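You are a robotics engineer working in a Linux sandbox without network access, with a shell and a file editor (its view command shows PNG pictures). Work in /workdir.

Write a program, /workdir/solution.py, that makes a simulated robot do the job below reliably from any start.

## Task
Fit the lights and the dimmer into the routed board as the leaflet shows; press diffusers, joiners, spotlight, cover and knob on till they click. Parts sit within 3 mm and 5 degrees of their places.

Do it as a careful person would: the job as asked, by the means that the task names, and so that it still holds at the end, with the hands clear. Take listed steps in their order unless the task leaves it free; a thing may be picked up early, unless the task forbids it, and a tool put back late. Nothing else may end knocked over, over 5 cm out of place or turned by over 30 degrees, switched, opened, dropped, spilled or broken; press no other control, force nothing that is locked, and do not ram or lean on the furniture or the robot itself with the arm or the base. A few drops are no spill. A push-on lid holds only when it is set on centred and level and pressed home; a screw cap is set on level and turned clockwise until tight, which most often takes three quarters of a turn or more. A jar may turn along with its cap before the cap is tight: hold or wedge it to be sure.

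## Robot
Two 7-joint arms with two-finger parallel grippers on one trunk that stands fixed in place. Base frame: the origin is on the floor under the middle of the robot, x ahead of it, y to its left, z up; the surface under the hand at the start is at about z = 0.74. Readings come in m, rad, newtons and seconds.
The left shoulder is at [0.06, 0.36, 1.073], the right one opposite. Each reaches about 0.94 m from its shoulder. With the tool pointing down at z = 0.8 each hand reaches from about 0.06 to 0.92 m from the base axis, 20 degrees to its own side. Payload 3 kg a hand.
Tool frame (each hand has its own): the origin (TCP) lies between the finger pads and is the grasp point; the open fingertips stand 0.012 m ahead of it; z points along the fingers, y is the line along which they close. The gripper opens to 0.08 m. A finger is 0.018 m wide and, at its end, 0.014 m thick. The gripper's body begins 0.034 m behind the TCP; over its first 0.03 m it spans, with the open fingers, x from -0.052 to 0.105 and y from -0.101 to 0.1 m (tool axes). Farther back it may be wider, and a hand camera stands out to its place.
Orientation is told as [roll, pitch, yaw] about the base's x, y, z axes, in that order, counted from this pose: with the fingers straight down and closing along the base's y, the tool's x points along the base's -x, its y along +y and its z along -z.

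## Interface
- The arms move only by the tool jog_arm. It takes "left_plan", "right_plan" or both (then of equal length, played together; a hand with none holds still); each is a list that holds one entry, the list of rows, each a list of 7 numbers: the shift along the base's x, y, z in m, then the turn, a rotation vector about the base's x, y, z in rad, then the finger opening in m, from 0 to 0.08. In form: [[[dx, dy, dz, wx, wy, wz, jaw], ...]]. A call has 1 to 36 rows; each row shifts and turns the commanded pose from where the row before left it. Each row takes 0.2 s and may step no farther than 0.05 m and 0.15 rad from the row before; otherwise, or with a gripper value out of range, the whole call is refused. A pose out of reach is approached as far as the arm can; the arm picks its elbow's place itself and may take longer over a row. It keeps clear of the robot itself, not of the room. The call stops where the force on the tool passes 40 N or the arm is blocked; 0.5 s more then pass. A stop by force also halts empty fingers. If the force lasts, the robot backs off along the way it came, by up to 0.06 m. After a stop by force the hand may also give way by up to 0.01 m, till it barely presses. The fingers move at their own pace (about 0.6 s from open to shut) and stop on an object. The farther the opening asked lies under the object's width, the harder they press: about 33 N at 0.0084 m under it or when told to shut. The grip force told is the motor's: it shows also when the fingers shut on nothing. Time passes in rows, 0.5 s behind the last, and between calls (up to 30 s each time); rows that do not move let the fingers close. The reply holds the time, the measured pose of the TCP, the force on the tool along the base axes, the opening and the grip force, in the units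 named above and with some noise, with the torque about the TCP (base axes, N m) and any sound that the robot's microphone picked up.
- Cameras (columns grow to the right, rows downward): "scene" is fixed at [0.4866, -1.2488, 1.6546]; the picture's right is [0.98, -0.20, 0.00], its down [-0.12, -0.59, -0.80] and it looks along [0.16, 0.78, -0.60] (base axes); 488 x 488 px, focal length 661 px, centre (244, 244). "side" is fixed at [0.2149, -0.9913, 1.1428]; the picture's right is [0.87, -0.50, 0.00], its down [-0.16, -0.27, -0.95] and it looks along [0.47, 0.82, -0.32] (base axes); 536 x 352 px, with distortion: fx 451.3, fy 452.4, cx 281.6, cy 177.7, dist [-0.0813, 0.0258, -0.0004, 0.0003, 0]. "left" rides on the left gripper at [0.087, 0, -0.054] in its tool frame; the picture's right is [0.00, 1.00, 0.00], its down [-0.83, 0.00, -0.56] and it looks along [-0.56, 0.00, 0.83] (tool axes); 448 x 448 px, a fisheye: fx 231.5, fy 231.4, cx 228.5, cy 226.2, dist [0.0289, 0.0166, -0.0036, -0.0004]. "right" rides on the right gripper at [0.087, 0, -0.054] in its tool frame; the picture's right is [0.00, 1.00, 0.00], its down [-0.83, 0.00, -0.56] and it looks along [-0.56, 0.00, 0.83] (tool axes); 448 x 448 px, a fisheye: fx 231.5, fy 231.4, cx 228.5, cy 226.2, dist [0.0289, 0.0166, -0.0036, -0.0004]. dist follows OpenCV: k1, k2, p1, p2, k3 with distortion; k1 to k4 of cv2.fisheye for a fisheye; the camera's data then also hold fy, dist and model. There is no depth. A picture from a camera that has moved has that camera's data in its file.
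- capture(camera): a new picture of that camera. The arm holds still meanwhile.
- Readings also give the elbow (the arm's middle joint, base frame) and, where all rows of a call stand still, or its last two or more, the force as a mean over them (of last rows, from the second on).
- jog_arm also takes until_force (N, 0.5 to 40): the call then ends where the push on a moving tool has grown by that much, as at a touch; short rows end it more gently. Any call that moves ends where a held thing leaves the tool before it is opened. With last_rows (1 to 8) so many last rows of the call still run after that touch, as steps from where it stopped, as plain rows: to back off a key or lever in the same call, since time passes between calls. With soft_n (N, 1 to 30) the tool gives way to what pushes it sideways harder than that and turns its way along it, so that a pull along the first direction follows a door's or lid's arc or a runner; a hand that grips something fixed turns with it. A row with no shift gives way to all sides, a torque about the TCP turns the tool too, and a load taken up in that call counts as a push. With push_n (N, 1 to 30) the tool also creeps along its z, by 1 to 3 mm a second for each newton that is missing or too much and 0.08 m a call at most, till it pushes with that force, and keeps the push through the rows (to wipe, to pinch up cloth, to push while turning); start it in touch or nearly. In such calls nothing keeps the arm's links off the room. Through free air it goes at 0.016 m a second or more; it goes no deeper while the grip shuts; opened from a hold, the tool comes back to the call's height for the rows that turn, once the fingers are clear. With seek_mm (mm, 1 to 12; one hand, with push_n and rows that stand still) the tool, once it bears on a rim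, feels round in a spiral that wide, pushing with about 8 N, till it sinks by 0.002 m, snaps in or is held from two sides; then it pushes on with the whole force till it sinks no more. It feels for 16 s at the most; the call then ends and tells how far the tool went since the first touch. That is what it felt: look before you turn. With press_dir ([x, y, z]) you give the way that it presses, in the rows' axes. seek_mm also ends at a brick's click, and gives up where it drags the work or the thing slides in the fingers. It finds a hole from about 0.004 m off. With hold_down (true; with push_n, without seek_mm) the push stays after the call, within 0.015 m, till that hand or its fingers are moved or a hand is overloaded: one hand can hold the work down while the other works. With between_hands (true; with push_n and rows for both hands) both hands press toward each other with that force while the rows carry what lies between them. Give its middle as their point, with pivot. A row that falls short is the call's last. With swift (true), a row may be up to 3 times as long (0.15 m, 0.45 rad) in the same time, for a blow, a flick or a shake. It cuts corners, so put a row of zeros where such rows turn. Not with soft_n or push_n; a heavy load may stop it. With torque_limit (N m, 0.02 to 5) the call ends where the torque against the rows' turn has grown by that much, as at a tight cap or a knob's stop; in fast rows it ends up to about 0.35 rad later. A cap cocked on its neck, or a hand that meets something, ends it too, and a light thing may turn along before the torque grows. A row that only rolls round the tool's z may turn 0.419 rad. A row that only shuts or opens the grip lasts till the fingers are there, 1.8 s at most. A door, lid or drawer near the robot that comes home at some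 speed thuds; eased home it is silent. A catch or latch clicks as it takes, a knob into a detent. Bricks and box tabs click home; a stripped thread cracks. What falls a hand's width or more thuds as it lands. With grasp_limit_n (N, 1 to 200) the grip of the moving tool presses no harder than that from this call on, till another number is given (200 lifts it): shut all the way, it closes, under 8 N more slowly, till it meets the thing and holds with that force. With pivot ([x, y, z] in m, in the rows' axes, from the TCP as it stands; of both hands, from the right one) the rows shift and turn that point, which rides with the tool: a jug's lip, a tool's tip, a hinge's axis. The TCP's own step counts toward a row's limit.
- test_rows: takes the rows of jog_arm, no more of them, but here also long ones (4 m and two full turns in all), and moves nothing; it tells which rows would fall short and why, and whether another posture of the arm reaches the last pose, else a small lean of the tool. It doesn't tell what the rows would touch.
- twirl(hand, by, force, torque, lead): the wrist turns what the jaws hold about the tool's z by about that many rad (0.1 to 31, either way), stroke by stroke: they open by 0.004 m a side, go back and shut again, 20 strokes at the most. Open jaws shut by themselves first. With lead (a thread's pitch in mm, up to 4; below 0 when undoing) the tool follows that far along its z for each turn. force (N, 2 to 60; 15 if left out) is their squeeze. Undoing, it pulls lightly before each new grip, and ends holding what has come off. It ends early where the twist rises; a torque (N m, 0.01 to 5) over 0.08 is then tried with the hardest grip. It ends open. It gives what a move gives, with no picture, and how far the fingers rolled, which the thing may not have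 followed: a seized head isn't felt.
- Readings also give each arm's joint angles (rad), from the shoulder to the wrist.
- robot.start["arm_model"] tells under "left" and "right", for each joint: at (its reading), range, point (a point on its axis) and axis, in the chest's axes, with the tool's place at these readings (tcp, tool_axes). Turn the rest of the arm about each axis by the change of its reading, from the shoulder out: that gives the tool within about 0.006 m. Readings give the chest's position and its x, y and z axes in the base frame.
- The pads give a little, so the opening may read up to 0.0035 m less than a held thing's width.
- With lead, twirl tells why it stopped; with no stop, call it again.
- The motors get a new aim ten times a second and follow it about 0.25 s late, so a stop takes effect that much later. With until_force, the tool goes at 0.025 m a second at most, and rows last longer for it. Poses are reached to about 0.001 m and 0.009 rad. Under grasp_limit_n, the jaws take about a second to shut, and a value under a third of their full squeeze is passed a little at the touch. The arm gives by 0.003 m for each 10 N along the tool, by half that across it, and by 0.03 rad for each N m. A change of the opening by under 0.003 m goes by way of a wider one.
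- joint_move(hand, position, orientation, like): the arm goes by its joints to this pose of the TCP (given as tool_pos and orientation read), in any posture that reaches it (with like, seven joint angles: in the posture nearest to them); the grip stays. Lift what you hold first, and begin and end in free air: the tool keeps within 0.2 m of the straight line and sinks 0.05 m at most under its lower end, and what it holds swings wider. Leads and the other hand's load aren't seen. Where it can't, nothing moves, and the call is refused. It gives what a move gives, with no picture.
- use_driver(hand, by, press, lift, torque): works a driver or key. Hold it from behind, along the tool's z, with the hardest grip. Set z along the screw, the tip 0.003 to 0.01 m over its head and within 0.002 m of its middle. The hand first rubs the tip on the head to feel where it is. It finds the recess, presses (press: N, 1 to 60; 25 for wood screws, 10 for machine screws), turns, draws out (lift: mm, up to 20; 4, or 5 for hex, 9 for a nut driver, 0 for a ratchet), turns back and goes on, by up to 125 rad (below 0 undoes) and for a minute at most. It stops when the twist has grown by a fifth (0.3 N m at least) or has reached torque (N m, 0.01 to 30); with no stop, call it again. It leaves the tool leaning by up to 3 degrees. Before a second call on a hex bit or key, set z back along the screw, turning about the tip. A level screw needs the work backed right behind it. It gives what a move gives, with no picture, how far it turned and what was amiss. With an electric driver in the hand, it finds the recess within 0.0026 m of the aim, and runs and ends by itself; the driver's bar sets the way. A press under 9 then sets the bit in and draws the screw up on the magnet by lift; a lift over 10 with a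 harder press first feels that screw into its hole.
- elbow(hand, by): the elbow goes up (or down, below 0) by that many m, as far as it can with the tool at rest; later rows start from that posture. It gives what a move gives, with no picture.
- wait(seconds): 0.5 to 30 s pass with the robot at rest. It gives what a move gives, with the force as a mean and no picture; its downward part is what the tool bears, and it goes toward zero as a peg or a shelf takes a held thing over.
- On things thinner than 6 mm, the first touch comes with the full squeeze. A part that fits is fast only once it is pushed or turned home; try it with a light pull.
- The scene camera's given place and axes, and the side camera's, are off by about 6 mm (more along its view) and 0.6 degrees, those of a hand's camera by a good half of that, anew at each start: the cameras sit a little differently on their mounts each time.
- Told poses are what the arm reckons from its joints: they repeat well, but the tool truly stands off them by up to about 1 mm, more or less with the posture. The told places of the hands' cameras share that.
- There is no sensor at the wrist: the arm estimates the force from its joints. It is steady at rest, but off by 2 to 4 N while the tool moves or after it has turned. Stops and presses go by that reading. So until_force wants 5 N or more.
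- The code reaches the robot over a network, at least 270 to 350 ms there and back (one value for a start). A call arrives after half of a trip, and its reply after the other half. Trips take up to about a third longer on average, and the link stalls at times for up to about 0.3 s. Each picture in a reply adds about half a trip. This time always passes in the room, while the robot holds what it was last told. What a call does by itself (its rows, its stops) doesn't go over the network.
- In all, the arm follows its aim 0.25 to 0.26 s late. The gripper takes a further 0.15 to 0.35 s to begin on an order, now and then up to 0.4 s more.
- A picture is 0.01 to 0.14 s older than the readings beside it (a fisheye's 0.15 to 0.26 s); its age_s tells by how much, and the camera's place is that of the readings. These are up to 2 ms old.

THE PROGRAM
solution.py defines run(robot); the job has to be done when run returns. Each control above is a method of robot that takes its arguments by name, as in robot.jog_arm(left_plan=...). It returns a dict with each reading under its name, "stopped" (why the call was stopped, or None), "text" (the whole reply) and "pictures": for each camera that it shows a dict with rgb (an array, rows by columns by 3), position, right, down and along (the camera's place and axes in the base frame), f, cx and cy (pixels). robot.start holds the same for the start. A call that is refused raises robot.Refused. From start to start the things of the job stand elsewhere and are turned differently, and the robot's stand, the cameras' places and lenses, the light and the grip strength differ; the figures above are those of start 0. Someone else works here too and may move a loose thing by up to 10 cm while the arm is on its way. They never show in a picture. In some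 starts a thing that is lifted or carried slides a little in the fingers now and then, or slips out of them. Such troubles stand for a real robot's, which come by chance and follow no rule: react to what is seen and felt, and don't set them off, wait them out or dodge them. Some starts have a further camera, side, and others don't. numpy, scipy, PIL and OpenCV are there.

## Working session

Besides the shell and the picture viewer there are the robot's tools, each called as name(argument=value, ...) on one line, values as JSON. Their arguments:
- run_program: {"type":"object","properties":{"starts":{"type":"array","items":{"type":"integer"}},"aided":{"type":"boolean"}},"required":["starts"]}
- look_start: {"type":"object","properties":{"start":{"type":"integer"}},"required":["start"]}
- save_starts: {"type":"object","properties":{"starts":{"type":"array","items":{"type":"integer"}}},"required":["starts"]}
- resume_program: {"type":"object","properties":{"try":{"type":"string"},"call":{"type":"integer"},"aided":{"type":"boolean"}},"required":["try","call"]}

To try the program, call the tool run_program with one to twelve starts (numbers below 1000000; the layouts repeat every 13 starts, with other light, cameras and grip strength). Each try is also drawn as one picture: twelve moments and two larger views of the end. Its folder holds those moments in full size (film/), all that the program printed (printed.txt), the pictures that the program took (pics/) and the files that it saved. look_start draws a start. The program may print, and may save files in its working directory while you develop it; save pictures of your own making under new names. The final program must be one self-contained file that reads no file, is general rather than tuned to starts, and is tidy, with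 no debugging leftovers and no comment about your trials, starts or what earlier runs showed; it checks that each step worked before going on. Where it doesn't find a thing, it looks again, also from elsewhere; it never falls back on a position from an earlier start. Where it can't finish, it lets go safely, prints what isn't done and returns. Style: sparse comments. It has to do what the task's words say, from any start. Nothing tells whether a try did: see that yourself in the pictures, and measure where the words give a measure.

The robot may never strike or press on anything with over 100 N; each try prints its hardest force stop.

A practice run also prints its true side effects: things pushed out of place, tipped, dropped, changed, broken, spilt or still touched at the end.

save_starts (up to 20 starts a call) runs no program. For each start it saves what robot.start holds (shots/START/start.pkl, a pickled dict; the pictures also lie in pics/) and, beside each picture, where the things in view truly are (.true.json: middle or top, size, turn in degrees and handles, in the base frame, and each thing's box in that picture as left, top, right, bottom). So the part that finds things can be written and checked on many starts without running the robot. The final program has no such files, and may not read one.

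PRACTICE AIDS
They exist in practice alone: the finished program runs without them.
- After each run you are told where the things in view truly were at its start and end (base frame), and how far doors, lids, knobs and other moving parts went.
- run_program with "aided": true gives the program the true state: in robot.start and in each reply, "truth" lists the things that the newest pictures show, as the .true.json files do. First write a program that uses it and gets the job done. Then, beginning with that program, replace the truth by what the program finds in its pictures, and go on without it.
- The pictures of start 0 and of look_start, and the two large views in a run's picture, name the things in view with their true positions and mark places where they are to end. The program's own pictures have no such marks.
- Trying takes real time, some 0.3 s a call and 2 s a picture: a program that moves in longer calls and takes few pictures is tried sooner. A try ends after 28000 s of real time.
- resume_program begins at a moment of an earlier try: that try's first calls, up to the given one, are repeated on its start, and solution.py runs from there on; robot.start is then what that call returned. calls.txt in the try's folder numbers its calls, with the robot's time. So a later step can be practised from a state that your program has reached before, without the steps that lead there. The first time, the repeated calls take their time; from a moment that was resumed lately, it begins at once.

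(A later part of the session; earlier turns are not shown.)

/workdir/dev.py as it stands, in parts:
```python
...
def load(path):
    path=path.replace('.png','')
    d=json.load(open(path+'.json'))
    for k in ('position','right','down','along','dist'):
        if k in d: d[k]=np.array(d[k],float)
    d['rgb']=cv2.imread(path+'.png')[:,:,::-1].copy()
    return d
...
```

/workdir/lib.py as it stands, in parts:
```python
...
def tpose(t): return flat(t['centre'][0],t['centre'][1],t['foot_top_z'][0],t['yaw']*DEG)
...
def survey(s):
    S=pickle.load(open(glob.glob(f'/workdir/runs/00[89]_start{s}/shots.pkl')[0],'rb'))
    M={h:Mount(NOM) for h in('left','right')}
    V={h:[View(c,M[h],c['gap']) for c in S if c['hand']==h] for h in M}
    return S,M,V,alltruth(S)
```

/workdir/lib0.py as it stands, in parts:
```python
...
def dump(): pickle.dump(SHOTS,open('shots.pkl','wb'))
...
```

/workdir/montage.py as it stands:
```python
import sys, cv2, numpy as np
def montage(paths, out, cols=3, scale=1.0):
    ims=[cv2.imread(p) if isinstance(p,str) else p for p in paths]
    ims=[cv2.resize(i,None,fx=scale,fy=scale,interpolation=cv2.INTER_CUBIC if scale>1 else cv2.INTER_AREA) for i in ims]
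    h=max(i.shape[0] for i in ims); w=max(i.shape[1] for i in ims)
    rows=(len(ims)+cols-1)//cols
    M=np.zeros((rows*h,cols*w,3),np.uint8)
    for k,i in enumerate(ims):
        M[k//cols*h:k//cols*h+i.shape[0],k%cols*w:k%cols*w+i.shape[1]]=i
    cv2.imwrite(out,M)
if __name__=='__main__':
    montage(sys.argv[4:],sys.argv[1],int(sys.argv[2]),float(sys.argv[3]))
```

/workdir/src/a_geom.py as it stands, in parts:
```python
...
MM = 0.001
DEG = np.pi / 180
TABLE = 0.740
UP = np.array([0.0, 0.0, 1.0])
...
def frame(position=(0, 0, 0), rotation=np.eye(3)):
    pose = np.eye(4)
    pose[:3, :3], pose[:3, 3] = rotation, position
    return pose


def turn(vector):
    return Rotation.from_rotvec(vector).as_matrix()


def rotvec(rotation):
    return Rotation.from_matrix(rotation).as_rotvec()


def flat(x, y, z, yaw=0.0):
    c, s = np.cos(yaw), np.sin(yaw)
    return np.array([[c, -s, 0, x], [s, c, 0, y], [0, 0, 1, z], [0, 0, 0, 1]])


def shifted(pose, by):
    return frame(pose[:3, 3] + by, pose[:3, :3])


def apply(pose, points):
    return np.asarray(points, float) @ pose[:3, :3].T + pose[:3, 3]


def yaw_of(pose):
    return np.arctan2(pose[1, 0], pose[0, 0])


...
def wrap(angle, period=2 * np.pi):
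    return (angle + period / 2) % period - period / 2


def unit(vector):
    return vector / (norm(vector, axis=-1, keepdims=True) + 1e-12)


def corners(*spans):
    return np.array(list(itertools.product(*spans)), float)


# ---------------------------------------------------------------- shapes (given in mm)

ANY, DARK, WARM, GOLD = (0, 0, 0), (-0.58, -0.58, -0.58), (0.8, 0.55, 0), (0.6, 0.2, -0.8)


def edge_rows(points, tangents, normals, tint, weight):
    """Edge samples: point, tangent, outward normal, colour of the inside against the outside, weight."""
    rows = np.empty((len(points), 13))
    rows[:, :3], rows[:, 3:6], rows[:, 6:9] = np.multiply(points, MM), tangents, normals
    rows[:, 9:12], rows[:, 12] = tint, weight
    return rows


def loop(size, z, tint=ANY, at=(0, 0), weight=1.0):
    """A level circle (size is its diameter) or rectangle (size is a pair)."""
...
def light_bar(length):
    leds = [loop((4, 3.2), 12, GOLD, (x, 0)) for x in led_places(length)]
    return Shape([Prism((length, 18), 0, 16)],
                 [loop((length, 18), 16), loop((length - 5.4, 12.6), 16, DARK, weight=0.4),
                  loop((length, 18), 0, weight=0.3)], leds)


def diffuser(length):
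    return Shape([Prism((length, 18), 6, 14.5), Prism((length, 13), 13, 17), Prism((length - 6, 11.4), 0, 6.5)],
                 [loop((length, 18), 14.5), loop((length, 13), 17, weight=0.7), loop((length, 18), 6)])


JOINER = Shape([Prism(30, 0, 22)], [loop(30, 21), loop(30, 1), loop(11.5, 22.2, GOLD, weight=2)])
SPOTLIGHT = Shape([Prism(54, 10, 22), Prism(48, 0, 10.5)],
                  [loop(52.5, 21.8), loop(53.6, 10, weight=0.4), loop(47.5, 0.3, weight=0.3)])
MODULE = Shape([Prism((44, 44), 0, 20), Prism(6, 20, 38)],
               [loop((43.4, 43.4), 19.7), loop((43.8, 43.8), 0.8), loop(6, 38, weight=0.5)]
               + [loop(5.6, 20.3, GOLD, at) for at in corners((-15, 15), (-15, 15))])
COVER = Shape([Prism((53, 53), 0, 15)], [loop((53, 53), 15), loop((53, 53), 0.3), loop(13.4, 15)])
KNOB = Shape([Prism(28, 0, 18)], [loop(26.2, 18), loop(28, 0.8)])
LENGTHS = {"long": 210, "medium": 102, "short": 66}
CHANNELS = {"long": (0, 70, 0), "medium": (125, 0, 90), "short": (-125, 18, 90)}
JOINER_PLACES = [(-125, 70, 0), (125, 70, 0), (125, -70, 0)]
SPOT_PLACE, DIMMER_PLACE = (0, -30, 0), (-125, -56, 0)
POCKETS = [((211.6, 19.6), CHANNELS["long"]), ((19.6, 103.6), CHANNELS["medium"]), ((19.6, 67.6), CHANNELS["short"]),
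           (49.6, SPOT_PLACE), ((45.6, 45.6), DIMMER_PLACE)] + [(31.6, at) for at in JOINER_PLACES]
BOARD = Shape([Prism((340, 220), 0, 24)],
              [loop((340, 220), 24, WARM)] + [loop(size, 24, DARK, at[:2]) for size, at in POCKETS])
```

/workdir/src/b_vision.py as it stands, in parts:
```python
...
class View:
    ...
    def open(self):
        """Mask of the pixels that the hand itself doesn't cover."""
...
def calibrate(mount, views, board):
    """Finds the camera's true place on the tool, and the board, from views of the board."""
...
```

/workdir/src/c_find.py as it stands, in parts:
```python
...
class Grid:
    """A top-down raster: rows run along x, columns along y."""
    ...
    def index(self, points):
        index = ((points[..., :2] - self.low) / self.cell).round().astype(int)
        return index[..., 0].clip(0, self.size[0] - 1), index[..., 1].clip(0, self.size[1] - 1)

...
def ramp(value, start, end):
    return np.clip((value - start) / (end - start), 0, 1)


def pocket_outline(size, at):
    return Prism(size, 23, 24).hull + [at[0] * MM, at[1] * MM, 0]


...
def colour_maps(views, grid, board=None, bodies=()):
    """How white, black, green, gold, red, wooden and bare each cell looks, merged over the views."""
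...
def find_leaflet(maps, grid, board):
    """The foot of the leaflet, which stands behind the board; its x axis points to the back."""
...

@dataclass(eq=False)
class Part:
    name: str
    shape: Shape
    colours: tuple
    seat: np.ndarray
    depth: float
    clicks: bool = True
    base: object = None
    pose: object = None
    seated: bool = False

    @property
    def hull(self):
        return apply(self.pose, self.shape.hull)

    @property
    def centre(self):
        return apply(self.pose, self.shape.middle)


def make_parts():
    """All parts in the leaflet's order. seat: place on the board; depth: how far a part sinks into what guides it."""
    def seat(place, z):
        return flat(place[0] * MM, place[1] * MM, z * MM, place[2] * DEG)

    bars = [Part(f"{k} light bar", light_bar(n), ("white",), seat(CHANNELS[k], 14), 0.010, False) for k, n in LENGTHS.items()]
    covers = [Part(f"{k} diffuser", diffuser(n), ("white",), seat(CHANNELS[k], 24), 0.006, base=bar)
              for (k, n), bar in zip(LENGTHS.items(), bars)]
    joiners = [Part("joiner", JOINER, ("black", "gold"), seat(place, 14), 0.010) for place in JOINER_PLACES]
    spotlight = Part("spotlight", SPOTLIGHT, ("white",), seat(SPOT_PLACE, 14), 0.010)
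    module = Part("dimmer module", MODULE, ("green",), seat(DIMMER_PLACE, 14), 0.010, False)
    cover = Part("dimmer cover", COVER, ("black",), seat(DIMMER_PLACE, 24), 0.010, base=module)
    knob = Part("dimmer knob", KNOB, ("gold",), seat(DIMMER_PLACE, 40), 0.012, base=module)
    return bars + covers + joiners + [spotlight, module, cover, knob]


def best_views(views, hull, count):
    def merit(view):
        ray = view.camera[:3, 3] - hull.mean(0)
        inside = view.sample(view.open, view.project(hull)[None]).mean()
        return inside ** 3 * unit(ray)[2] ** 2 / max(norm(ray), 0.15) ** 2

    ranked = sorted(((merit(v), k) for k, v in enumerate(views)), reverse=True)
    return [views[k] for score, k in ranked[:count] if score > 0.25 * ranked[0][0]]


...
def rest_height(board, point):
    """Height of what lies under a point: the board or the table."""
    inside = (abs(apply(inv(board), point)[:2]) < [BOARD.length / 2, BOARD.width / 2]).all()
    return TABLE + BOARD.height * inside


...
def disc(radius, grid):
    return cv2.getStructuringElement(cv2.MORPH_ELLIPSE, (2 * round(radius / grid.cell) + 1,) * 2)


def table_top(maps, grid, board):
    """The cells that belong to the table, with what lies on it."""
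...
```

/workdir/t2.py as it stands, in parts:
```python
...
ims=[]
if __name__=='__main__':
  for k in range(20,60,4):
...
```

```bash
cd /workdir; df -h . | tail -1; ls runs/007_start7/pics | head -4; cat runs/007_start7/pics/$(ls runs/007_start7/pics | grep json | sed -n 6p); head -12 runs/007_start7/calls.txt | cut -c1-200
cat > src/d_plan.py <<'EOF'


# ---------------------------------------------------------------- the arm and hand among the things

def box_points(x, y, z, pitch):
    """Points on the two faces of a box (mm, tool frame) that face down when the hand leans."""
    x, y, z = (np.linspace(low, high, int((high - low) / pitch) + 2) for low, high in (x, y, z))
    return np.r_[corners(x, y, z[-1:]), corners(x[:1], y, z)] * MM


BODY = np.vstack([box_points(*box, 10) for box in (
    ((-19, 19), (-102, 102), (-45, -34)), ((-27, 27), (-104, 104), (-100, -45)), ((-53, -25), (-19, 19), (-93, -47)),
    ((25, 110), (-16, 16), (-90, -42)), ((-48, 48), (-85, 85), (-130, -100)))])
FINGER = np.vstack([box_points((-9, 9), (0, 13.5), (-7, 12), 4), box_points((-10, 10), (8, 19), (-14, -12), 6),
                    box_points((-11, 11), (6, 26), (-34, -22), 6)])
MAX_STRETCH, TWIST_MIDDLE, TWIST_SPAN = 0.712, -0.785, 2.74
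LEANS = np.array([0, 10, 20, 30, 40]) * DEG
ROOMS = np.array([0, 2, 3.5, 5.5, 8]) * MM


def finger_points(gap):
    one = FINGER + [0, gap / 2, 0]
    return np.r_[one, one * [1, -1, 1]]


def tool_at(position, heading, lean):
    """Tool poses. heading: the side that the camera is on; lean: how far the fingers swing toward that side."""
    heading, lean = np.broadcast_arrays(heading, lean, np.asarray(position)[..., 0])[:2]
    c, s, up, out = np.cos(heading), np.sin(heading), np.cos(lean), np.sin(lean)
    tools = np.tile(np.eye(4), heading.shape + (1, 1))
    for column, axis in enumerate(([c * up, s * up, out], [s, -c, 0 * c], [c * out, s * out, -up])):
        tools[..., :3, column] = np.stack(axis, -1)
    tools[..., :3, 3] = position
    return tools


def heading_of(tool):
    return np.arctan2(tool[0, 1], -tool[1, 1])


def tip_drop(lean):
    """How far the lowest corner of a fingertip lies under the TCP."""
    return 0.012 * np.cos(lean) + 0.009 * abs(np.sin(lean))


class Reach:
    """What a tool pose asks of one arm; side is 1 for the left arm and -1 for the right."""

    def __init__(self, shoulder, side):
        self.shoulder, self.side = np.array(shoulder), side

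    def posture(self, tools):
        """The distance from shoulder to wrist, and the angles of the last two joints."""
        x, y, z = np.einsum("...i,...ij->j...", tools[..., :3, 3] - self.shoulder, tools[..., :3, :3])
        along, across = z - 0.207, np.hypot(x, y) - 0.088
        stretch = np.hypot(along, across)
        forearm = np.arccos(np.clip((0.0476 + stretch ** 2) / (0.7856 * stretch), -1, 1)) + 0.211
        twist = wrap(self.side * np.arctan2(-y, -x) - TWIST_MIDDLE) + TWIST_MIDDLE
        return stretch, np.arctan2(across, along) - forearm, twist

    def strain(self, tools):
        """0 for easy poses, 1 at the limit of what is planned with, more beyond it."""
        stretch, bend, twist = self.posture(tools)
        return np.maximum.reduce([(stretch - MAX_STRETCH) / 0.04 + 1, (0.25 - bend) / 0.55,
                                  (abs(twist - TWIST_MIDDLE) - TWIST_SPAN) / 0.3 + 1, 0 * bend])


MAP = Grid((0.3, -0.9), (1.2, 0.8), MM)


def paint(image, points, value):
    outline = cv2.convexHull(((points[:, 1::-1] - MAP.low[::-1]) / MAP.cell * 16).round().astype(np.int32))
    cv2.fillConvexPoly(image, outline, float(value), shift=4)


class Terrain:
    """Height map of everything on the table; the hand's body keeps a wider berth than its fingers."""

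    def __init__(self, height):
        self.height = height
        self.wide = cv2.dilate(height, np.ones((13, 13), np.uint8)) + 0.004

    def sink(self, tools, points, wide=False):
        """How far the tools would have to rise for the points to clear it."""
        world = points @ tools[..., :3, :3].swapaxes(-1, -2) + tools[..., None, :3, 3]
        return ((self.wide if wide else self.height)[MAP.index(world)] - world[..., 2]).max(-1)

    def room(self, tools, width):
        """How far each finger can open from a part of that width; below 0 if the hand doesn't fit at all."""
        room, fits = np.full(len(tools), -1.0), np.flatnonzero(self.sink(tools, BODY, True) < 0)
        for extra in ROOMS:
            fits = fits[self.sink(tools[fits], finger_points(width + 2 * extra)) < -0.0005]
            room[fits] = extra
        return room


class Grips:
    """All ways to hold a part at one pose: cost by arm, by hold (lean and offset) and by heading."""

    def __init__(self, part, pose, reaches, terrain=None, least_room=0.0):
        shape = part.shape
        shares = (0, -0.1, 0.1) if shape.period < np.pi else (0, -0.1, 0.1, -0.22, 0.22)
        lean, share = corners(LEANS, shares).T[:, :, None]
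        heading = yaw_of(pose) + np.arange(0, 2 * np.pi - 0.01, shape.period or 15 * DEG)
        offset = share * (shape.length if shape.period else 0.03)
        position = np.stack(np.broadcast_arrays(offset * np.cos(heading), offset * np.sin(heading),
                                                part.tip + tip_drop(lean)), -1)
        self.pose, self.tools = pose, tool_at(pose[:3, 3] + position, heading, lean)
        strain = np.array([reach.strain(self.tools) for reach in reaches])
        self.twist = np.array([reach.posture(self.tools)[2] for reach in reaches])
        self.cost = np.where(strain > 1, np.inf, strain ** 2) + ((lean / DEG - 15) / 40) ** 2 + abs(share) * 2
        self.room = np.full(self.tools.shape[:2], ROOMS[-1])
        if terrain:
            useful = np.isfinite(self.cost).any(0)
            self.room[useful] = terrain.room(self.tools[useful], shape.width)
            self.cost += np.where(self.room < least_room, np.inf, (1 - self.room / ROOMS[-1]) ** 2 * 1.5)


@dataclass
class Move:
    """One arm takes a part from one tool pose to another: kind is "fit", "set down" or "drag"."""
    cost: float
    kind: str = ""
    part: object = None
    arm: int = 0
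    start: object = None
    end: object = None
    end_room: float = 0.0


NO_MOVE = Move(np.inf)


def cheapest(moves):
    return min(moves, key=lambda move: move.cost, default=NO_MOVE)


def link(kind, part, first, second):
    """The best carry between two sets of grips."""
    cost = first.cost[..., None] + second.cost[..., None, :] + 0.2 * abs(first.twist[..., None] - second.twist[..., None, :])
    arm, hold, i, j = best = np.unravel_index(cost.argmin(), cost.shape)
    return Move(cost[best] + 2, kind, part, arm, first.tools[hold, i], second.tools[hold, j], second.room[hold, j])


def route(reach, start, twist, goal, terrain, gap, load=None):
    """Waypoints up, across and down; they swing toward the shoulder where reach or tall things ask for it."""
    def bearing(tool):
        return np.arctan2(*(tool[:3, 3] - reach.shoulder)[1::-1])

    expected = bearing(goal) - bearing(start) + reach.side * (reach.posture(goal)[2] - twist)
    swing = expected + wrap(heading_of(goal) - heading_of(start) - expected)
    tilt = rotvec(turn(-swing * UP) @ goal[:3, :3] @ start[:3, :3].T)
    shift = goal[:3, 3] - start[:3, 3]
    shares = np.linspace(0, 1, int(max(norm(shift) / 0.012, abs(swing) / 0.07, norm(tilt) / 0.04)) + 2)
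    line = np.array([frame(start[:3, 3] + t * shift, turn(t * swing * UP) @ turn(t * tilt) @ start[:3, :3]) for t in shares])
    pulls = np.arange(-4, 25) * 0.01
    tools = np.repeat(line[:, None], len(pulls), 1)
    tools[..., :2, 3] += unit(reach.shoulder[:2] - line[:, None, :2, 3]) * pulls[:, None]
    low = finger_points(gap)[::3] if load is None else np.r_[finger_points(gap)[::3], load]
    lowest = (tools[..., 2, :3] @ low.T).min(-1) + tools[..., 2, 3]
    rise = np.maximum.reduce([terrain.sink(tools, BODY, True) + 0.003, terrain.sink(tools, low, True) + 0.004,
                              TABLE + 0.043 - lowest])
    needed = tools[..., 2, 3] + rise
    tools[..., 2, 3] += rise.clip(0)
    strain = reach.strain(tools)
    cost = 0.3 * strain ** 2 + 30 * (strain - 0.9).clip(0) + 30 * (lowest + rise - TABLE - 0.06).clip(0) * (rise > 0) + abs(pulls)
    jump = abs(pulls[:, None] - pulls) / 0.01
    jump = np.where(jump < 2.5, 0.03 * jump ** 2, np.inf)
    total, back = np.where(pulls == 0, 0, np.inf), []
    for row in cost[1:]:
        back.append((total + jump).argmin(1))
        total = (total + jump).min(1) + row
    picks = [4]
    for previous in back[::-1]:
        picks.insert(0, previous[picks[0]])
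    steps = np.arange(len(shares))
    path, needed = tools[steps, picks], needed[steps, picks]
    ridge = np.minimum(np.maximum.accumulate(needed), np.maximum.accumulate(needed[::-1])[::-1])
    ridge = np.max([np.r_[ridge[:1].repeat(2), ridge, ridge[-1:].repeat(2)][k:k + len(steps)] for k in range(5)], 0)
    path[:, 2, 3] = np.maximum(line[:, 2, 3], ridge)
    return [*path, goal]


# ---------------------------------------------------------------- the state of the table, and what to do next

RIMS = [(flat(0, -0.0815, 0), 0.057), (flat(0, 0.0949, 0, np.pi), 0.0302),
        (flat(0.1524, 0, 0, np.pi / 2), 0.0352), (flat(-0.1524, 0.012, 0, -np.pi / 2), 0.0352)]


class Scene:
    def __init__(self, reaches):
        self.reaches, self.parts, self.board = reaches, make_parts(), None
        self.fixed = np.full(MAP.size, TABLE, np.float32)
        self.table = np.ones(MAP.size, bool)

    def add_leaflet(self, foot):
        back, side = ((MAP.points() - foot[:2, 3]) @ foot[:2, :2]).transpose(2, 0, 1)
        sheet = (abs(side) < 0.225) & (back > -0.004)
        self.fixed[sheet] = TABLE + np.minimum(0.004 + (back[sheet] + 0.004) * 2.2, 0.28)

    def known(self, without=()):
        return [part for part in self.parts if part.pose is not None and part not in without]

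    def bodies(self, without=()):
        return [apply(part.pose, solid.hull) for part in self.known(without) for solid in part.shape.solids]

    def rides(self, part):
        return part.seated or rest_height(self.board, part.centre) > TABLE

    def move_board(self, board):
        for part in self.known():
            if self.rides(part):
                part.pose = board @ inv(self.board) @ part.pose
        self.board = board

    def terrain(self, without=(), added=()):
        height = self.fixed.copy()
        if self.board is not None:
            paint(height, apply(self.board, BOARD.hull), TABLE + BOARD.height)
            for pocket in POCKETS:
                paint(height, apply(self.board, pocket_outline(*pocket)), TABLE + 0.014)
        for points in sorted([*self.bodies(without), *added], key=lambda points: points[:, 2].max()):
            paint(height, points, points[:, 2].max())
        return Terrain(height)

    def grips(self, part, pose, terrain):
        return Grips(part, pose, self.reaches, terrain, ROOMS[2])

    def seat_grips(self, part, terrain, board=None):
        seat = (self.board if board is None else board) @ part.seat
        return Grips(part, shifted(seat, UP * part.let_go), self.reaches, terrain, ROOMS[1])

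    def elbow_room(self, terrain, keep_out=()):
        """Distance to the nearest step, edge or thing, wherever a part could be set down."""
        height = terrain.height
        even = cv2.morphologyEx(height, cv2.MORPH_GRADIENT, np.ones((3, 3), np.uint8)) < 1e-4
        free = even & ((abs(height - TABLE) < 1e-4) & self.table | (abs(height - TABLE - BOARD.height) < 1e-4))
        free = free.astype(np.uint8)
        for points in keep_out:
            paint(free, points, 0)
        return cv2.distanceTransform(free, cv2.DIST_L2, 3) * MAP.cell

    def spots(self, part, terrain, keep_out):
        """Free places for the part, as (cost, pose): the best of each patch of the table."""
        shape, space = part.shape, self.elbow_room(terrain, keep_out)
        outline = np.r_[loop(shape.body.size, 0)[:, :3], [[0, 0, 0]]]
        centres = corners(np.arange(0.57, 0.86, 0.008), self.board[1, 3] + np.arange(-0.45, 0.46, 0.008), (0,))
        patches = {}
        for yaw in yaw_of(self.board) + (np.arange(0, shape.period - 0.01, 30 * DEG) if shape.period else np.zeros(1)):
            clearance = space[MAP.index(centres[:, None] + apply(flat(0, 0, 0, yaw), outline))].min(1)
            for centre, clear in zip(centres[clearance > 0.009], clearance[clearance > 0.009]):
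                height = rest_height(self.board, centre)
                cost = 2 * ramp(clear, 0.035, 0.009) ** 2 + 0.8 * (height > TABLE) + norm(centre[:2] - part.centre[:2])
                key = (*(centre[:2] // 0.05), yaw)
                if cost < patches.get(key, (np.inf,))[0]:
                    patches[key] = cost, flat(*centre[:2], height, yaw)
        return list(patches.values())

    def set_down(self, part, terrain, here, onward, keep_out=()):
        """The best move to a free place; onward prices the rest of the way from the grips there."""
        def by_way_of(cost, pose, terrain):
            there = self.grips(part, pose, terrain)
            move = link("set down", part, here, there)
            move.cost += cost + onward(there)
            return move

        if not np.isfinite(here.cost).any():
            return NO_MOVE
        hopes = sorted(((by_way_of(*spot, None).cost, k, spot) for k, spot in enumerate(self.spots(part, terrain, keep_out))))
        best = NO_MOVE
        for hope, _, spot in hopes[:60]:
            if hope < best.cost:
                best = cheapest([best, by_way_of(*spot, terrain)])
        return best

    def drag(self, part, terrain, onward):
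        """Pulls a part that can't be gripped to where it can, with shut fingertips on its top."""
        shape, best = part.shape, NO_MOVE
        outline = apply(part.pose, loop(np.add(shape.body.size, 6), 0)[:, :3])
        blocked = terrain.height > part.pose[2, 3] + 0.002
        for arm, reach in enumerate(self.reaches):
            bearing = np.arctan2(*(part.centre - reach.shoulder)[1::-1])
            heading, lean = corners(bearing + np.arange(-45, 46, 15) * DEG, np.array([20, 30, 40]) * DEG).T
            ahead = np.c_[np.cos(heading), np.sin(heading), 0 * heading]
            back = 0.012 * np.sin(lean) - 0.009 * np.cos(lean) + 0.012 * (shape.period == np.pi / 2)
            tools = tool_at(part.pose[:3, 3] - ahead * back[:, None] + np.outer(shape.height + tip_drop(lean), UP), heading, lean)
            for direction in bearing + np.arange(75, 290, 15) * DEG:
                strain = np.zeros(len(tools))
                for length in np.arange(0, 0.2, 0.015):
                    shift = length * np.array([np.cos(direction), np.sin(direction), 0])
                    moved = tools + frame(shift) - np.eye(4)
                    strain = np.maximum(strain, reach.strain(moved) + 9 * (terrain.room(moved, 0) < 0))
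                    cells = MAP.index(outline + shift)
                    if strain.min() > 1.1 or length and (blocked[cells].any() or not self.table[MAP.index(part.centre + shift)]):
                        break
                    cost = 3 + strain.min() + 5 * length
                    pose = shifted(part.pose, shift)
                    if length and cost + onward(self.grips(part, pose, None)) < best.cost:
                        cost += onward(self.grips(part, pose, terrain))
                        best = cheapest([best, Move(cost, "drag", part, arm, tools[strain.argmin()], moved[strain.argmin()])])
        return best

    def toward_seat(self, part, without=()):
        """The first move on the best way to the part's seat."""
        terrain = self.terrain([part, *without])
        here, seat = self.grips(part, part.pose, terrain), self.seat_grips(part, terrain)
        if not np.isfinite(seat.cost).any():
            return NO_MOVE

        def direct(grips):
            return link("fit", part, grips, seat).cost

        best = link("fit", part, here, seat)
        if best.cost > 5.5:
            best = cheapest([best, self.set_down(part, terrain, here, direct)])
        if not np.isfinite(best.cost):
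            best = self.drag(part, terrain, lambda grips: min(direct(grips), 7 + 2 * grips.cost.min()))
        return best

    def out_of_the_way(self, part, keep_out, board=None):
        terrain = self.terrain([part])
        here, seat = self.grips(part, part.pose, terrain), self.seat_grips(part, None, board)

        def onward(grips):
            return min(link("fit", part, grips, seat).cost, 7 + grips.cost.min())

        best = self.set_down(part, terrain, here, onward, keep_out)
        return best if np.isfinite(best.cost) else self.drag(part, terrain, onward)

    def next_move(self, part):
        """A move for the part itself or, failing that, for a loose part that is in its way."""
        move = self.toward_seat(part)
        if np.isfinite(move.cost):
            return move
        sites = [part.hull, apply(self.board @ part.seat, part.shape.hull)]
        loose = sorted((other for other in self.known([part]) if not other.seated),
                       key=lambda other: min(distance(other.hull, site) for site in sites))
        for blockers in [[other] for other in loose[:4]] + [loose[:count] for count in (2, 3, 4)]:
            freed = self.toward_seat(part, blockers)
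            if np.isfinite(freed.cost):
                way = np.r_[part.hull, part.hull + (freed.end - freed.start)[:3, 3] * (freed.kind == "drag")]
                keep_out = [grown(way, 0.02), grown(sites[1], 0.02)] + [other.hull for other in blockers]
                move = cheapest(self.out_of_the_way(other, keep_out) for other in blockers)
                if np.isfinite(move.cost):
                    break
        return move

    def work_place(self):
        """Where to pull the board so that all its places are within easy reach."""
        board, poses = self.board, [part.pose for part in self.parts]
        near_edge = MAP.low[0] + MAP.cell * self.table[:, MAP.index(board[:3, 3])[1]].argmax()
        most = max(0.001, apply(board, BOARD.hull)[:, 0].min() - near_edge + 0.035)
        costs = {}
        for pull in [0.0, *np.arange(0.025, min(most, 0.13), 0.015)]:
            self.board = board
            costs[pull] = 10 * pull + 1.5 * (pull > 0) + 1.5 * (pull > 0.04) + 2.5 * len(self.in_the_way(shifted(board, [-pull, 0, 0])))
            self.board, done = shifted(board, [-pull, 0, 0]), []
            for part, pose in zip(self.parts, poses):
                cost = self.seat_grips(part, self.terrain(self.parts, done)).cost.min((1, 2))
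                nearer = int(pose is not None and pose[1, 3] < 0)
                costs[pull] += min(2 * cost[nearer], 2 * cost.min() + 3, 50)
                done += [apply(self.board @ part.seat, solid.hull) for solid in part.shape.solids]
        self.board = board
        return shifted(board, [-min(costs, key=costs.get), 0, 0])

    def swept(self, goal):
        return np.r_[apply(self.board, BOARD.hull), apply(goal, BOARD.hull)]

    def in_the_way(self, goal):
        if norm(goal - self.board) < 1e-6:
            return []
        return [part for part in self.known() if not self.rides(part) and distance(part.hull, self.swept(goal)) < 0.005]
EOF
python - <<'EOF'
import re
p='/workdir/src/a_geom.py'; s=open(p).read()
s=s.replace('''    return np.array(list(itertools.product(*spans)), float)
''','''    return np.array(list(itertools.product(*spans)), float)


def grown(points, margin):
    """The points of a body, widened on the level."""
    angles = np.arange(8) * np.pi / 4
    return (points[:, None] + margin * np.c_[np.cos(angles), np.sin(angles), 0 * angles]).reshape(-1, 3)


def distance(first, second):
    """Gap between the footprints of two convex bodies; below 0 where they overlap."""
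    angles = np.arange(180) * 2 * DEG
    directions = np.array([np.cos(angles), np.sin(angles)])
    return ((first[:, :2] @ directions).min(0) - (second[:, :2] @ directions).max(0)).max()
''')
open(p,'w').write(s)
p='/workdir/src/c_find.py'; s=open(p).read()
a=s.index('@dataclass(eq=False)\nclass Part:'); b=s.index('def best_views')
s=s[:a]+'''@dataclass(eq=False)
class Part:
    """seat: place on the board. depth: how far it sinks into what guides it. tip: height of the fingertips on it.
    let_go: height over its seat at which it is released. base: the part that it goes on."""
    name: str
    shape: Shape
    colours: tuple
    seat: np.ndarray
    depth: float
    tip: float
    let_go: float = 0.0
    base: object = None
    pose: object = None
    seated: bool = False

    @property
    def clicks(self):
        return not self.let_go

    @property
    def hull(self):
        return apply(self.pose, self.shape.hull)

    @property
    def centre(self):
        return apply(self.pose, self.shape.middle)


def make_parts():
    """All parts in the leaflet's order."""
    def seat(place, z):
        return flat(place[0] * MM, place[1] * MM, z * MM, place[2] * DEG)

    bars = [Part(f"{size} light bar", light_bar(length), ("white",), seat(CHANNELS[size], 14), 0.01, 0.0065, 0.005)
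            for size, length in LENGTHS.items()]
    diffusers = [Part(f"{size} diffuser", diffuser(length), ("white",), seat(CHANNELS[size], 24), 0.006, 0.007, base=bar)
                 for (size, length), bar in zip(LENGTHS.items(), bars)]
    joiners = [Part("joiner", JOINER, ("black", "gold"), seat(place, 14), 0.01, 0.0115) for place in JOINER_PLACES]
    spotlight = Part("spotlight", SPOTLIGHT, ("white",), seat(SPOT_PLACE, 14), 0.01, 0.0115)
    module = Part("dimmer module", MODULE, ("green",), seat(DIMMER_PLACE, 14), 0.01, 0.008, 0.0035)
    cover = Part("dimmer cover", COVER, ("black",), seat(DIMMER_PLACE, 24), 0.01, 0.003, base=module)
    knob = Part("dimmer knob", KNOB, ("gold",), seat(DIMMER_PLACE, 40), 0.012, 0.003, base=module)
    return bars + diffusers + joiners + [spotlight, module, cover, knob]


'''+s[b:]
open(p,'w').write(s)
EOF
cat > t7.py <<'EOF'
from lib import *
import sys
REACH=[Reach((0.06,0.36,1.073),1),Reach((0.06,-0.36,1.073),-1)]
def mkscene(s):
    f=f'/tmp/sc{s}.pkl'
    try: B,lf,top,red,T=pickle.load(open(f,'rb'))
    except Exception:
        S,M,V,T=survey(s); b=tpose([t for t in T if 'board' in t['name']][0])
        for h in M: B=calibrate(M[h],V[h][1:],b)
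        vs=V['left'][1:]+V['right'][1:]
        g=Grid((0.45,-0.75),(1.1,0.65),0.002); m=colour_maps(vs,g,B)
        lf=find_leaflet(m,g,B); top=table_top(m,g,B); idx=g.index(MAP.points())
        red=cv2.dilate(cv2.morphologyEx((m['red']>.5).astype(np.uint8),cv2.MORPH_OPEN,disc(0.012,g)),disc(0.015,g))[idx]>0
        top=top[idx]; pickle.dump((B,lf,top,red,T),open(f,'wb'))
    sc=Scene(REACH); sc.board=flat(*B[:2,3],TABLE,yaw_of(B)); sc.table=top; sc.add_leaflet(lf); sc.fixed[red]=TABLE+0.11
    T=list(T)
    for p in sc.parts:
        t=[t for t in T if t['name'].endswith(p.name)][0]; T.remove(t); p.pose=tpose(t)
    return sc
def desc(m):
    f=lambda t:'(%.2f %.2f h%4.0f)'%(t[0,3],t[1,3],heading_of(t)/DEG)
    return '%s %s %s c%.1f l%.0f %s>%s st %.2f %.2f'%(m.kind,m.part.name,'LR'[m.arm],m.cost,np.arccos(-m.start[2,2])/DEG,f(m.start),f(m.end),REACH[m.arm].strain(m.start),REACH[m.arm].strain(m.end))
def do(sc,m):
    m.part.pose=m.end@inv(m.start)@m.part.pose
    if m.kind=='fit': m.part.seated=True; m.part.pose=sc.board@m.part.seat
if __name__=='__main__':
  for s in map(int,sys.argv[2:]):
    sc=mkscene(s); t0=time.time(); goal=sc.work_place(); v=int(sys.argv[1])
    print('== layout',s-13,'board',sc.board[:2,3],'%.0f'%(yaw_of(sc.board)/DEG),'pull %.3f'%(sc.board[0,3]-goal[0,3]),[p.name for p in sc.in_the_way(goal)],'%.1fs'%(time.time()-t0))
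    for p in sc.in_the_way(goal):
        m=sc.out_of_the_way(p,[grown(sc.swept(goal),0.0)] if 0 else [apply(goal,BOARD.hull)],goal)
        if m.part is None: print('  FAIL clear',p.name); continue
        print('  ',desc(m)); do(sc,m)
    sc.move_board(goal)
    for p in sc.parts:
        for k in range(6):
            t0=time.time(); m=sc.next_move(p)
            if not np.isfinite(m.cost): print('  FAIL',p.name); p.seated=True; p.pose=sc.board@p.seat; break
            if v or m.kind!='fit' or m.cost>4.5: print('  ',desc(m),'%.1fs'%(time.time()-t0))
            do(sc,m)
            if p.seated: break
EOF
python t7.py 1 13
```

```text
/dev/vda        252G  1.9G   80G   3% /
000_left.json
000_left.png
000_right.json
000_right.png
{"position": [0.6111, 0.3919, 0.8133], "right": [0.9555, 0.2952, 0.0029], "down": [0.2421, -0.7891, 0.5646], "along": [0.1689, -0.5387, -0.8254], "f": 231.5, "cx": 228.5, "cy": 226.2, "fy": 231.4, "dist": [0.0289, 0.0166, -0.0036, -0.0004], "model": "fisheye", "age_s": 0.213}1 1.3 s jog_arm
2 4.1 s jog_arm
3 5.5 s jog_arm
4 5.8 s capture
5 7.1 s jog_arm
6 8.5 s jog_arm
7 9.9 s jog_arm
8 11.3 s jog_arm
9 12.7 s jog_arm
10 14.1 s jog_arm
11 15.5 s jog_arm
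12 16.8 s wait
== layout 0 board [ 0.78 -0.09] 84 pull 0.115 ['short diffuser'] 1.1s
   set down short diffuser R c4.5 l20 (0.61 0.05 h-173)>(0.63 -0.31 h 174) st 0.00 0.00
   fit long light bar L c2.4 l20 (0.76 0.12 h  -1)>(0.60 -0.08 h  84) st 0.00 0.00 0.0s
   fit medium light bar L c2.1 l10 (0.74 0.27 h-148)>(0.68 0.03 h 174) st 0.00 0.00 0.0s
   fit short light bar L c2.5 l20 (0.61 0.29 h  25)>(0.64 -0.21 h  -6) st 0.53 0.35 0.0s
   fit long diffuser L c2.2 l20 (0.72 0.19 h 172)>(0.60 -0.08 h  84) st 0.08 0.00 0.0s
   fit medium diffuser L c3.1 l30 (0.90 0.30 h  32)>(0.68 0.03 h  -6) st 0.76 0.46 0.0s
   fit short diffuser R c2.1 l20 (0.63 -0.31 h 174)>(0.64 -0.21 h 174) st 0.00 0.00 0.0s
   fit joiner R c2.4 l10 (0.69 -0.52 h-171)>(0.58 -0.21 h-141) st 0.00 0.00 0.0s
   fit joiner R c3.3 l20 (0.87 -0.31 h -28)>(0.61 0.04 h 129) st 0.23 0.00 0.0s
   fit joiner R c2.0 l20 (0.81 -0.41 h -58)>(0.75 0.03 h -21) st 0.00 0.00 0.0s
   fit spotlight R c2.0 l20 (0.73 -0.35 h -97)>(0.70 -0.09 h -81) st 0.00 0.00 0.0s
   fit dimmer module R c2.1 l20 (0.64 -0.41 h 129)>(0.71 -0.22 h 174) st 0.00 0.00 0.0s
   fit dimmer cover R c2.2 l20 (0.85 -0.48 h -50)>(0.71 -0.22 h  -6) st 0.21 0.21 0.0s
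   fit dimmer knob R c2.3 l0 (0.72 -0.61 h-168)>(0.71 -0.22 h-141) st 0.00 0.00 0.0s
```

```bash
cd /workdir; python t7.py 0 14 15 16 17 18 19 20 21 22 23 24 25
```

```text
== layout 1 board [ 0.75 -0.04] -88 pull 0.100 ['dimmer module'] 1.0s
   set down dimmer module R c4.3 l20 (0.58 -0.22 h -84)>(0.70 -0.33 h-118) st 0.00 0.00
   drag dimmer cover R c6.0 l40 (0.92 -0.28 h -10)>(0.86 -0.29 h -10) st 0.48 0.55 0.3s
== layout 2 board [ 0.74 -0.05] 1 pull 0.040 [] 0.4s
   set down medium light bar L c7.6 l10 (0.81 0.28 h   0)>(0.70 0.18 h   1) st 0.00 0.00 0.2s
   fit medium light bar R c5.4 l40 (0.68 0.18 h   1)>(0.83 -0.07 h  91) st 0.00 0.99 0.0s
   set down medium diffuser L c7.5 l20 (0.66 0.30 h-177)>(0.70 0.18 h-179) st 0.00 0.00 0.3s
   fit medium diffuser R c5.3 l40 (0.68 0.18 h   1)>(0.83 -0.07 h  91) st 0.00 0.97 0.0s
   fit joiner R c4.8 l40 (0.94 -0.36 h  -7)>(0.57 0.02 h 136) st 0.90 0.00 0.0s
  FAIL joiner
== layout 3 board [0.79 0.01] -87 pull 0.130 ['long diffuser', 'joiner'] 1.3s
   set down long diffuser R c5.2 l10 (0.63 0.09 h -95)>(0.67 -0.44 h-117) st 0.02 0.00
   set down joiner R c4.4 l20 (0.59 -0.14 h 143)>(0.60 -0.26 h 123) st 0.00 0.00
   drag dimmer cover R c6.0 l30 (0.90 -0.34 h -14)>(0.82 -0.36 h -14) st 0.37 0.35 0.3s
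== layout 4 board [ 0.74 -0.08] -179 pull 0.040 [] 0.4s
   set down short light bar L c5.5 l10 (0.82 0.29 h  22)>(0.63 0.09 h -29) st 0.00 0.00 0.3s
   drag short diffuser L c11.6 l40 (0.93 0.28 h  10)>(0.78 0.26 h  10) st 0.83 0.83 0.3s
   set down short diffuser L c5.2 l10 (0.78 0.26 h 125)>(0.65 0.10 h 121) st 0.10 0.00 0.4s
  FAIL dimmer cover
== layout 5 board [ 0.78 -0.04] -90 pull 0.130 ['joiner', 'joiner'] 1.2s
   set down joiner R c4.2 l20 (0.63 -0.19 h -91)>(0.66 -0.27 h-105) st 0.00 0.00
   set down joiner R c4.3 l20 (0.60 -0.08 h 134)>(0.61 -0.31 h 105) st 0.00 0.00
   drag medium diffuser L c6.3 l40 (0.90 0.22 h  21)>(0.80 0.24 h  21) st 0.53 0.50 0.4s
== layout 6 board [ 0.76 -0.05] -90 pull 0.115 ['dimmer module'] 1.3s
   set down dimmer module R c4.4 l20 (0.60 0.04 h-167)>(0.63 -0.29 h 150) st 0.00 0.00
   set down short diffuser L c4.6 l30 (0.86 0.17 h  16)>(0.84 0.11 h  -0) st 0.06 0.00 0.7s
   drag long light bar L c8.1 l40 (0.93 0.25 h  -7)>(0.85 0.36 h  -7) st 0.88 0.69 0.2s
  FAIL joiner
== layout 7 board [ 0.78 -0.04] -88 pull 0.130 ['long diffuser', 'joiner'] 1.4s
   set down long diffuser R c4.9 l20 (0.62 0.01 h -90)>(0.60 -0.49 h -88) st 0.00 0.00
   set down joiner R c4.2 l20 (0.62 -0.15 h 143)>(0.66 -0.26 h 137) st 0.00 0.00
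== layout 8 board [ 0.76 -0.05] 86 pull 0.040 [] 1.0s
   drag medium light bar L c6.7 l40 (0.93 0.30 h  -4)>(0.82 0.31 h  -4) st 0.64 0.84 0.2s
  FAIL joiner
== layout 9 board [0.77 0.05] -88 pull 0.040 ['dimmer module'] 1.2s
   set down dimmer module R c4.5 l20 (0.61 -0.06 h -66)>(0.70 -0.19 h-118) st 0.00 0.00
== layout 10 board [0.76 0.06] -89 pull 0.025 ['joiner', 'dimmer cover'] 1.2s
   set down joiner R c4.3 l20 (0.60 -0.02 h 130)>(0.74 -0.16 h 121) st 0.00 0.00
   set down dimmer cover R c4.7 l20 (0.60 -0.12 h -88)>(0.74 -0.25 h-119) st 0.00 0.00
   drag medium light bar L c5.6 l40 (0.88 0.40 h  48)>(0.82 0.38 h  48) st 0.00 0.01 0.3s
   set down joiner R c5.0 l10 (0.83 -0.20 h   4)>(0.60 -0.16 h  16) st 0.12 0.14 0.2s
== layout 11 board [ 0.78 -0.03] -91 pull 0.130 ['dimmer module'] 1.2s
   set down dimmer module R c4.3 l20 (0.62 -0.11 h-178)>(0.62 -0.27 h 149) st 0.00 0.00
== layout 12 board [0.79 0.07] -94 pull 0.130 ['short light bar'] 1.0s
   set down short light bar L c4.6 l10 (0.63 0.27 h 101)>(0.77 0.45 h 146) st 0.00 0.00
```

```bash
cd /workdir; cat > t8.py <<'EOF'
from t7 import *
for s in map(int,sys.argv[1:]):
    sc=mkscene(s); board=sc.board
    near=MAP.low[0] + MAP.cell * sc.table[:, MAP.index(board[:3, 3])[1]].argmax()
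    print('layout',s-13,board[:2,3],'near edge %.3f'%near,'board near %.3f'%apply(board,BOARD.hull)[:,0].min())
    for pull in (0.04,0.055,0.07,0.1,0.13):
        sc.board=shifted(board,[-pull,0,0]); done=[]; out=[]
        for p in sc.parts:
            g=sc.seat_grips(p,sc.terrain(sc.parts,done)); c=g.cost.min((1,2)); out.append('%.1f/%.1f'%tuple(c))
            done+=[apply(sc.board@p.seat,so.hull) for so in p.shape.solids]
        print('  ',pull,' '.join(out).replace('inf',' - '))
EOF
python t8.py 15 17 19 21 22 23
```

```text
layout 2 [ 0.74 -0.05] near edge 0.560 board near 0.567
   0.04 0.0/0.0  - /1.8 0.0/0.0 0.0/0.0  - /1.8 0.0/0.0 0.2/0.2  - / -   - /0.5 0.0/0.0 0.0/0.0 0.0/0.0 0.0/0.0
   0.055 0.0/0.0  - /0.8 0.0/0.0 0.0/0.0  - /0.8 0.0/0.0 0.2/0.2  - / -   - /0.3 0.0/0.0 0.0/0.0 0.0/0.0 0.0/0.0
   0.07 0.0/0.0 1.3/0.4 0.0/0.0 0.0/0.0 1.2/0.3 0.0/0.0 0.2/0.2 0.9/ -   - /0.1 0.0/0.0 0.0/0.0 0.0/0.0 0.0/0.0
   0.1 0.0/0.0 0.5/0.2 0.0/0.0 0.0/0.0 0.5/0.2 0.0/0.0 0.2/0.2 0.3/0.9 0.6/0.0 0.0/0.0 0.0/0.0 0.0/0.0 0.0/0.0
   0.13 0.0/0.0 0.5/0.0 0.0/0.0 0.0/0.0 0.6/0.0 0.0/0.0 0.2/0.2 0.2/0.7 0.4/0.0 0.0/0.0 0.0/0.0 0.0/0.0 0.0/0.0
layout 4 [ 0.74 -0.08] near edge 0.558 board near 0.566
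   0.04 0.2/0.0 0.0/0.0  - /0.8 0.1/0.0 0.0/0.0  - /0.8  - /0.3 0.2/0.2 0.0/0.0 0.0/0.0 1.0/0.6  - / -  0.3/0.1
   0.055 0.1/0.0 0.0/0.0  - /0.3 0.1/0.0 0.0/0.0  - /0.3  - /0.2 0.2/0.2 0.0/0.0 0.0/0.0 0.8/0.6  - /1.0 0.1/0.0
   0.07 0.0/0.0 0.0/0.0  - /0.1 0.0/0.0 0.0/0.0  - /0.1  - /0.2 0.2/0.2 0.0/0.0 0.0/0.0 0.6/0.5 0.9/0.5 0.1/0.0
   0.1 0.0/0.0 0.0/0.0 1.1/0.1 0.0/0.0 0.0/0.0 1.0/0.1 1.1/0.2 0.2/0.2 0.0/0.0 0.0/0.0 0.5/0.3 0.5/0.3 0.0/0.0
   0.13 0.0/0.0 0.0/0.0 0.7/0.0 0.0/0.0 0.0/0.0 0.7/0.0 0.5/0.2 0.2/0.2 0.0/0.0 0.0/0.0 0.4/0.1 0.4/0.1 0.0/0.0
layout 6 [ 0.76 -0.05] near edge 0.562 board near 0.650
   0.04 1.1/0.2 0.7/0.0 0.0/0.0 1.0/0.2 0.6/0.0 0.0/0.0 0.3/1.1  - /0.2 0.0/0.0 0.0/0.0 0.0/0.0 0.0/0.0 0.0/0.0
   0.055 0.7/0.2 0.4/0.0 0.0/0.0 0.7/0.2 0.4/0.0 0.0/0.0 0.2/0.7  - /0.2 0.0/0.0 0.0/0.0 0.0/0.0 0.0/0.0 0.0/0.0
   0.07 0.5/0.2 0.2/0.0 0.0/0.0 0.5/0.2 0.2/0.0 0.0/0.0 0.2/0.6 1.5/0.2 0.0/0.0 0.0/0.0 0.0/0.0 0.0/0.0 0.0/0.0
   0.1 0.5/0.0 0.0/0.0 0.0/0.0 0.5/0.0 0.0/0.0 0.0/0.0 0.2/0.4 0.7/0.2 0.0/0.0 0.0/0.0 0.0/0.0 0.0/0.0 0.0/0.0
   0.13 0.2/0.0 0.0/0.0 0.0/0.0 0.2/0.0 0.0/0.0 0.0/0.0 0.2/0.4 0.6/0.2 0.0/0.0 0.0/0.0 0.0/0.0 0.0/0.0 0.0/0.0
layout 8 [ 0.76 -0.05] near edge 0.566 board near 0.636
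   0.04 0.0/0.0 0.0/0.0 0.2/0.0 0.0/0.0 0.0/0.0 0.2/0.0 1.0/0.2 0.2/0.2 0.0/0.3 0.0/0.0  - /0.0  - /0.0 1.2/0.0
   0.055 0.0/0.0 0.0/0.0 0.1/0.0 0.0/0.0 0.0/0.0 0.1/0.0 0.6/0.2 0.2/0.2 0.0/0.2 0.0/0.0  - /0.0  - /0.0 0.8/0.0
   0.07 0.0/0.0 0.0/0.0 0.0/0.0 0.0/0.0 0.0/0.0 0.0/0.0 0.3/0.2 0.2/0.2 0.0/0.1 0.0/0.0  - /0.0 1.3/0.0 0.5/0.0
   0.1 0.0/0.0 0.0/0.0 0.0/0.0 0.0/0.0 0.0/0.0 0.0/0.0 0.2/0.2 0.2/0.2 0.0/0.0 0.0/0.0 0.4/0.0 0.4/0.0 0.2/0.0
   0.13 0.0/0.0 0.0/0.0 0.0/0.0 0.0/0.0 0.0/0.0 0.0/0.0 0.2/0.2 0.2/0.2 0.0/0.0 0.0/0.0 0.1/0.0 0.1/0.0 0.0/0.0
layout 9 [0.77 0.05] near edge 0.566 board near 0.657
   0.04 0.4/ -  0.0/0.0 0.0/1.3 0.3/ -  0.0/0.0 0.0/1.3 0.2/ -  1.1/0.5 0.0/0.0 0.0/0.0 0.0/0.1 0.0/0.1 0.0/0.0
   0.055 0.3/1.3 0.0/0.0 0.0/0.9 0.3/1.2 0.0/0.0 0.0/0.9 0.2/ -  0.9/0.3 0.0/0.0 0.0/0.0 0.0/0.0 0.0/0.0 0.0/0.0
   0.07 0.3/0.8 0.0/0.0 0.0/0.6 0.3/0.8 0.0/0.0 0.0/0.6 0.2/ -  0.7/0.2 0.0/0.0 0.0/0.0 0.0/0.0 0.0/0.0 0.0/0.0
   0.1 0.1/0.4 0.0/0.0 0.0/0.2 0.1/0.4 0.0/0.0 0.0/0.2 0.2/1.2 0.4/0.2 0.0/0.0 0.0/0.0 0.0/0.0 0.0/0.0 0.0/0.0
   0.13 0.0/0.4 0.0/0.0 0.0/0.0 0.0/0.4 0.0/0.0 0.0/0.0 0.2/0.5 0.3/0.2 0.0/0.0 0.0/0.0 0.0/0.0 0.0/0.0 0.0/0.0
layout 10 [0.76 0.06] near edge 0.558 board near 0.644
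   0.04 0.2/1.3 0.0/0.0 0.0/1.3 0.2/1.3 0.0/0.0 0.0/1.3 0.2/ -  0.9/0.3 0.0/0.0 0.0/0.0 0.0/0.1 0.0/0.1 0.0/0.0
   0.055 0.2/0.8 0.0/0.0 0.0/0.9 0.2/0.8 0.0/0.0 0.0/0.9 0.2/ -  0.7/0.2 0.0/0.0 0.0/0.0 0.0/0.0 0.0/0.0 0.0/0.0
   0.07 0.1/0.6 0.0/0.0 0.0/0.6 0.1/0.6 0.0/0.0 0.0/0.6 0.2/ -  0.6/0.2 0.0/0.0 0.0/0.0 0.0/0.0 0.0/0.0 0.0/0.0
   0.1 0.0/0.5 0.0/0.0 0.0/0.2 0.0/0.5 0.0/0.0 0.0/0.2 0.2/0.9 0.4/0.2 0.0/0.0 0.0/0.0 0.0/0.0 0.0/0.0 0.0/0.0
   0.13 0.0/0.2 0.0/0.0 0.0/0.0 0.0/0.2 0.0/0.0 0.0/0.0 0.2/0.4 0.4/0.2 0.0/0.0 0.0/0.0 0.0/0.0 0.0/0.0 0.0/0.0
```

```bash
cd /workdir; cat > t9.py <<'EOF'
from t7 import *
ims=[]
for s in map(int,sys.argv[1:]):
    sc=mkscene(s); t=sc.terrain()
    im=cv2.applyColorMap((np.sqrt((t.height-TABLE).clip(0)/0.28)*255).astype(np.uint8),cv2.COLORMAP_TURBO); im[~sc.table]//=2
    ims.append(im[200:850,100:1400][::-1,::-1])
montage(ims,'v/a.png',2,0.55)
EOF
python t9.py 19 21 14 16
```

```text
(no output)
```

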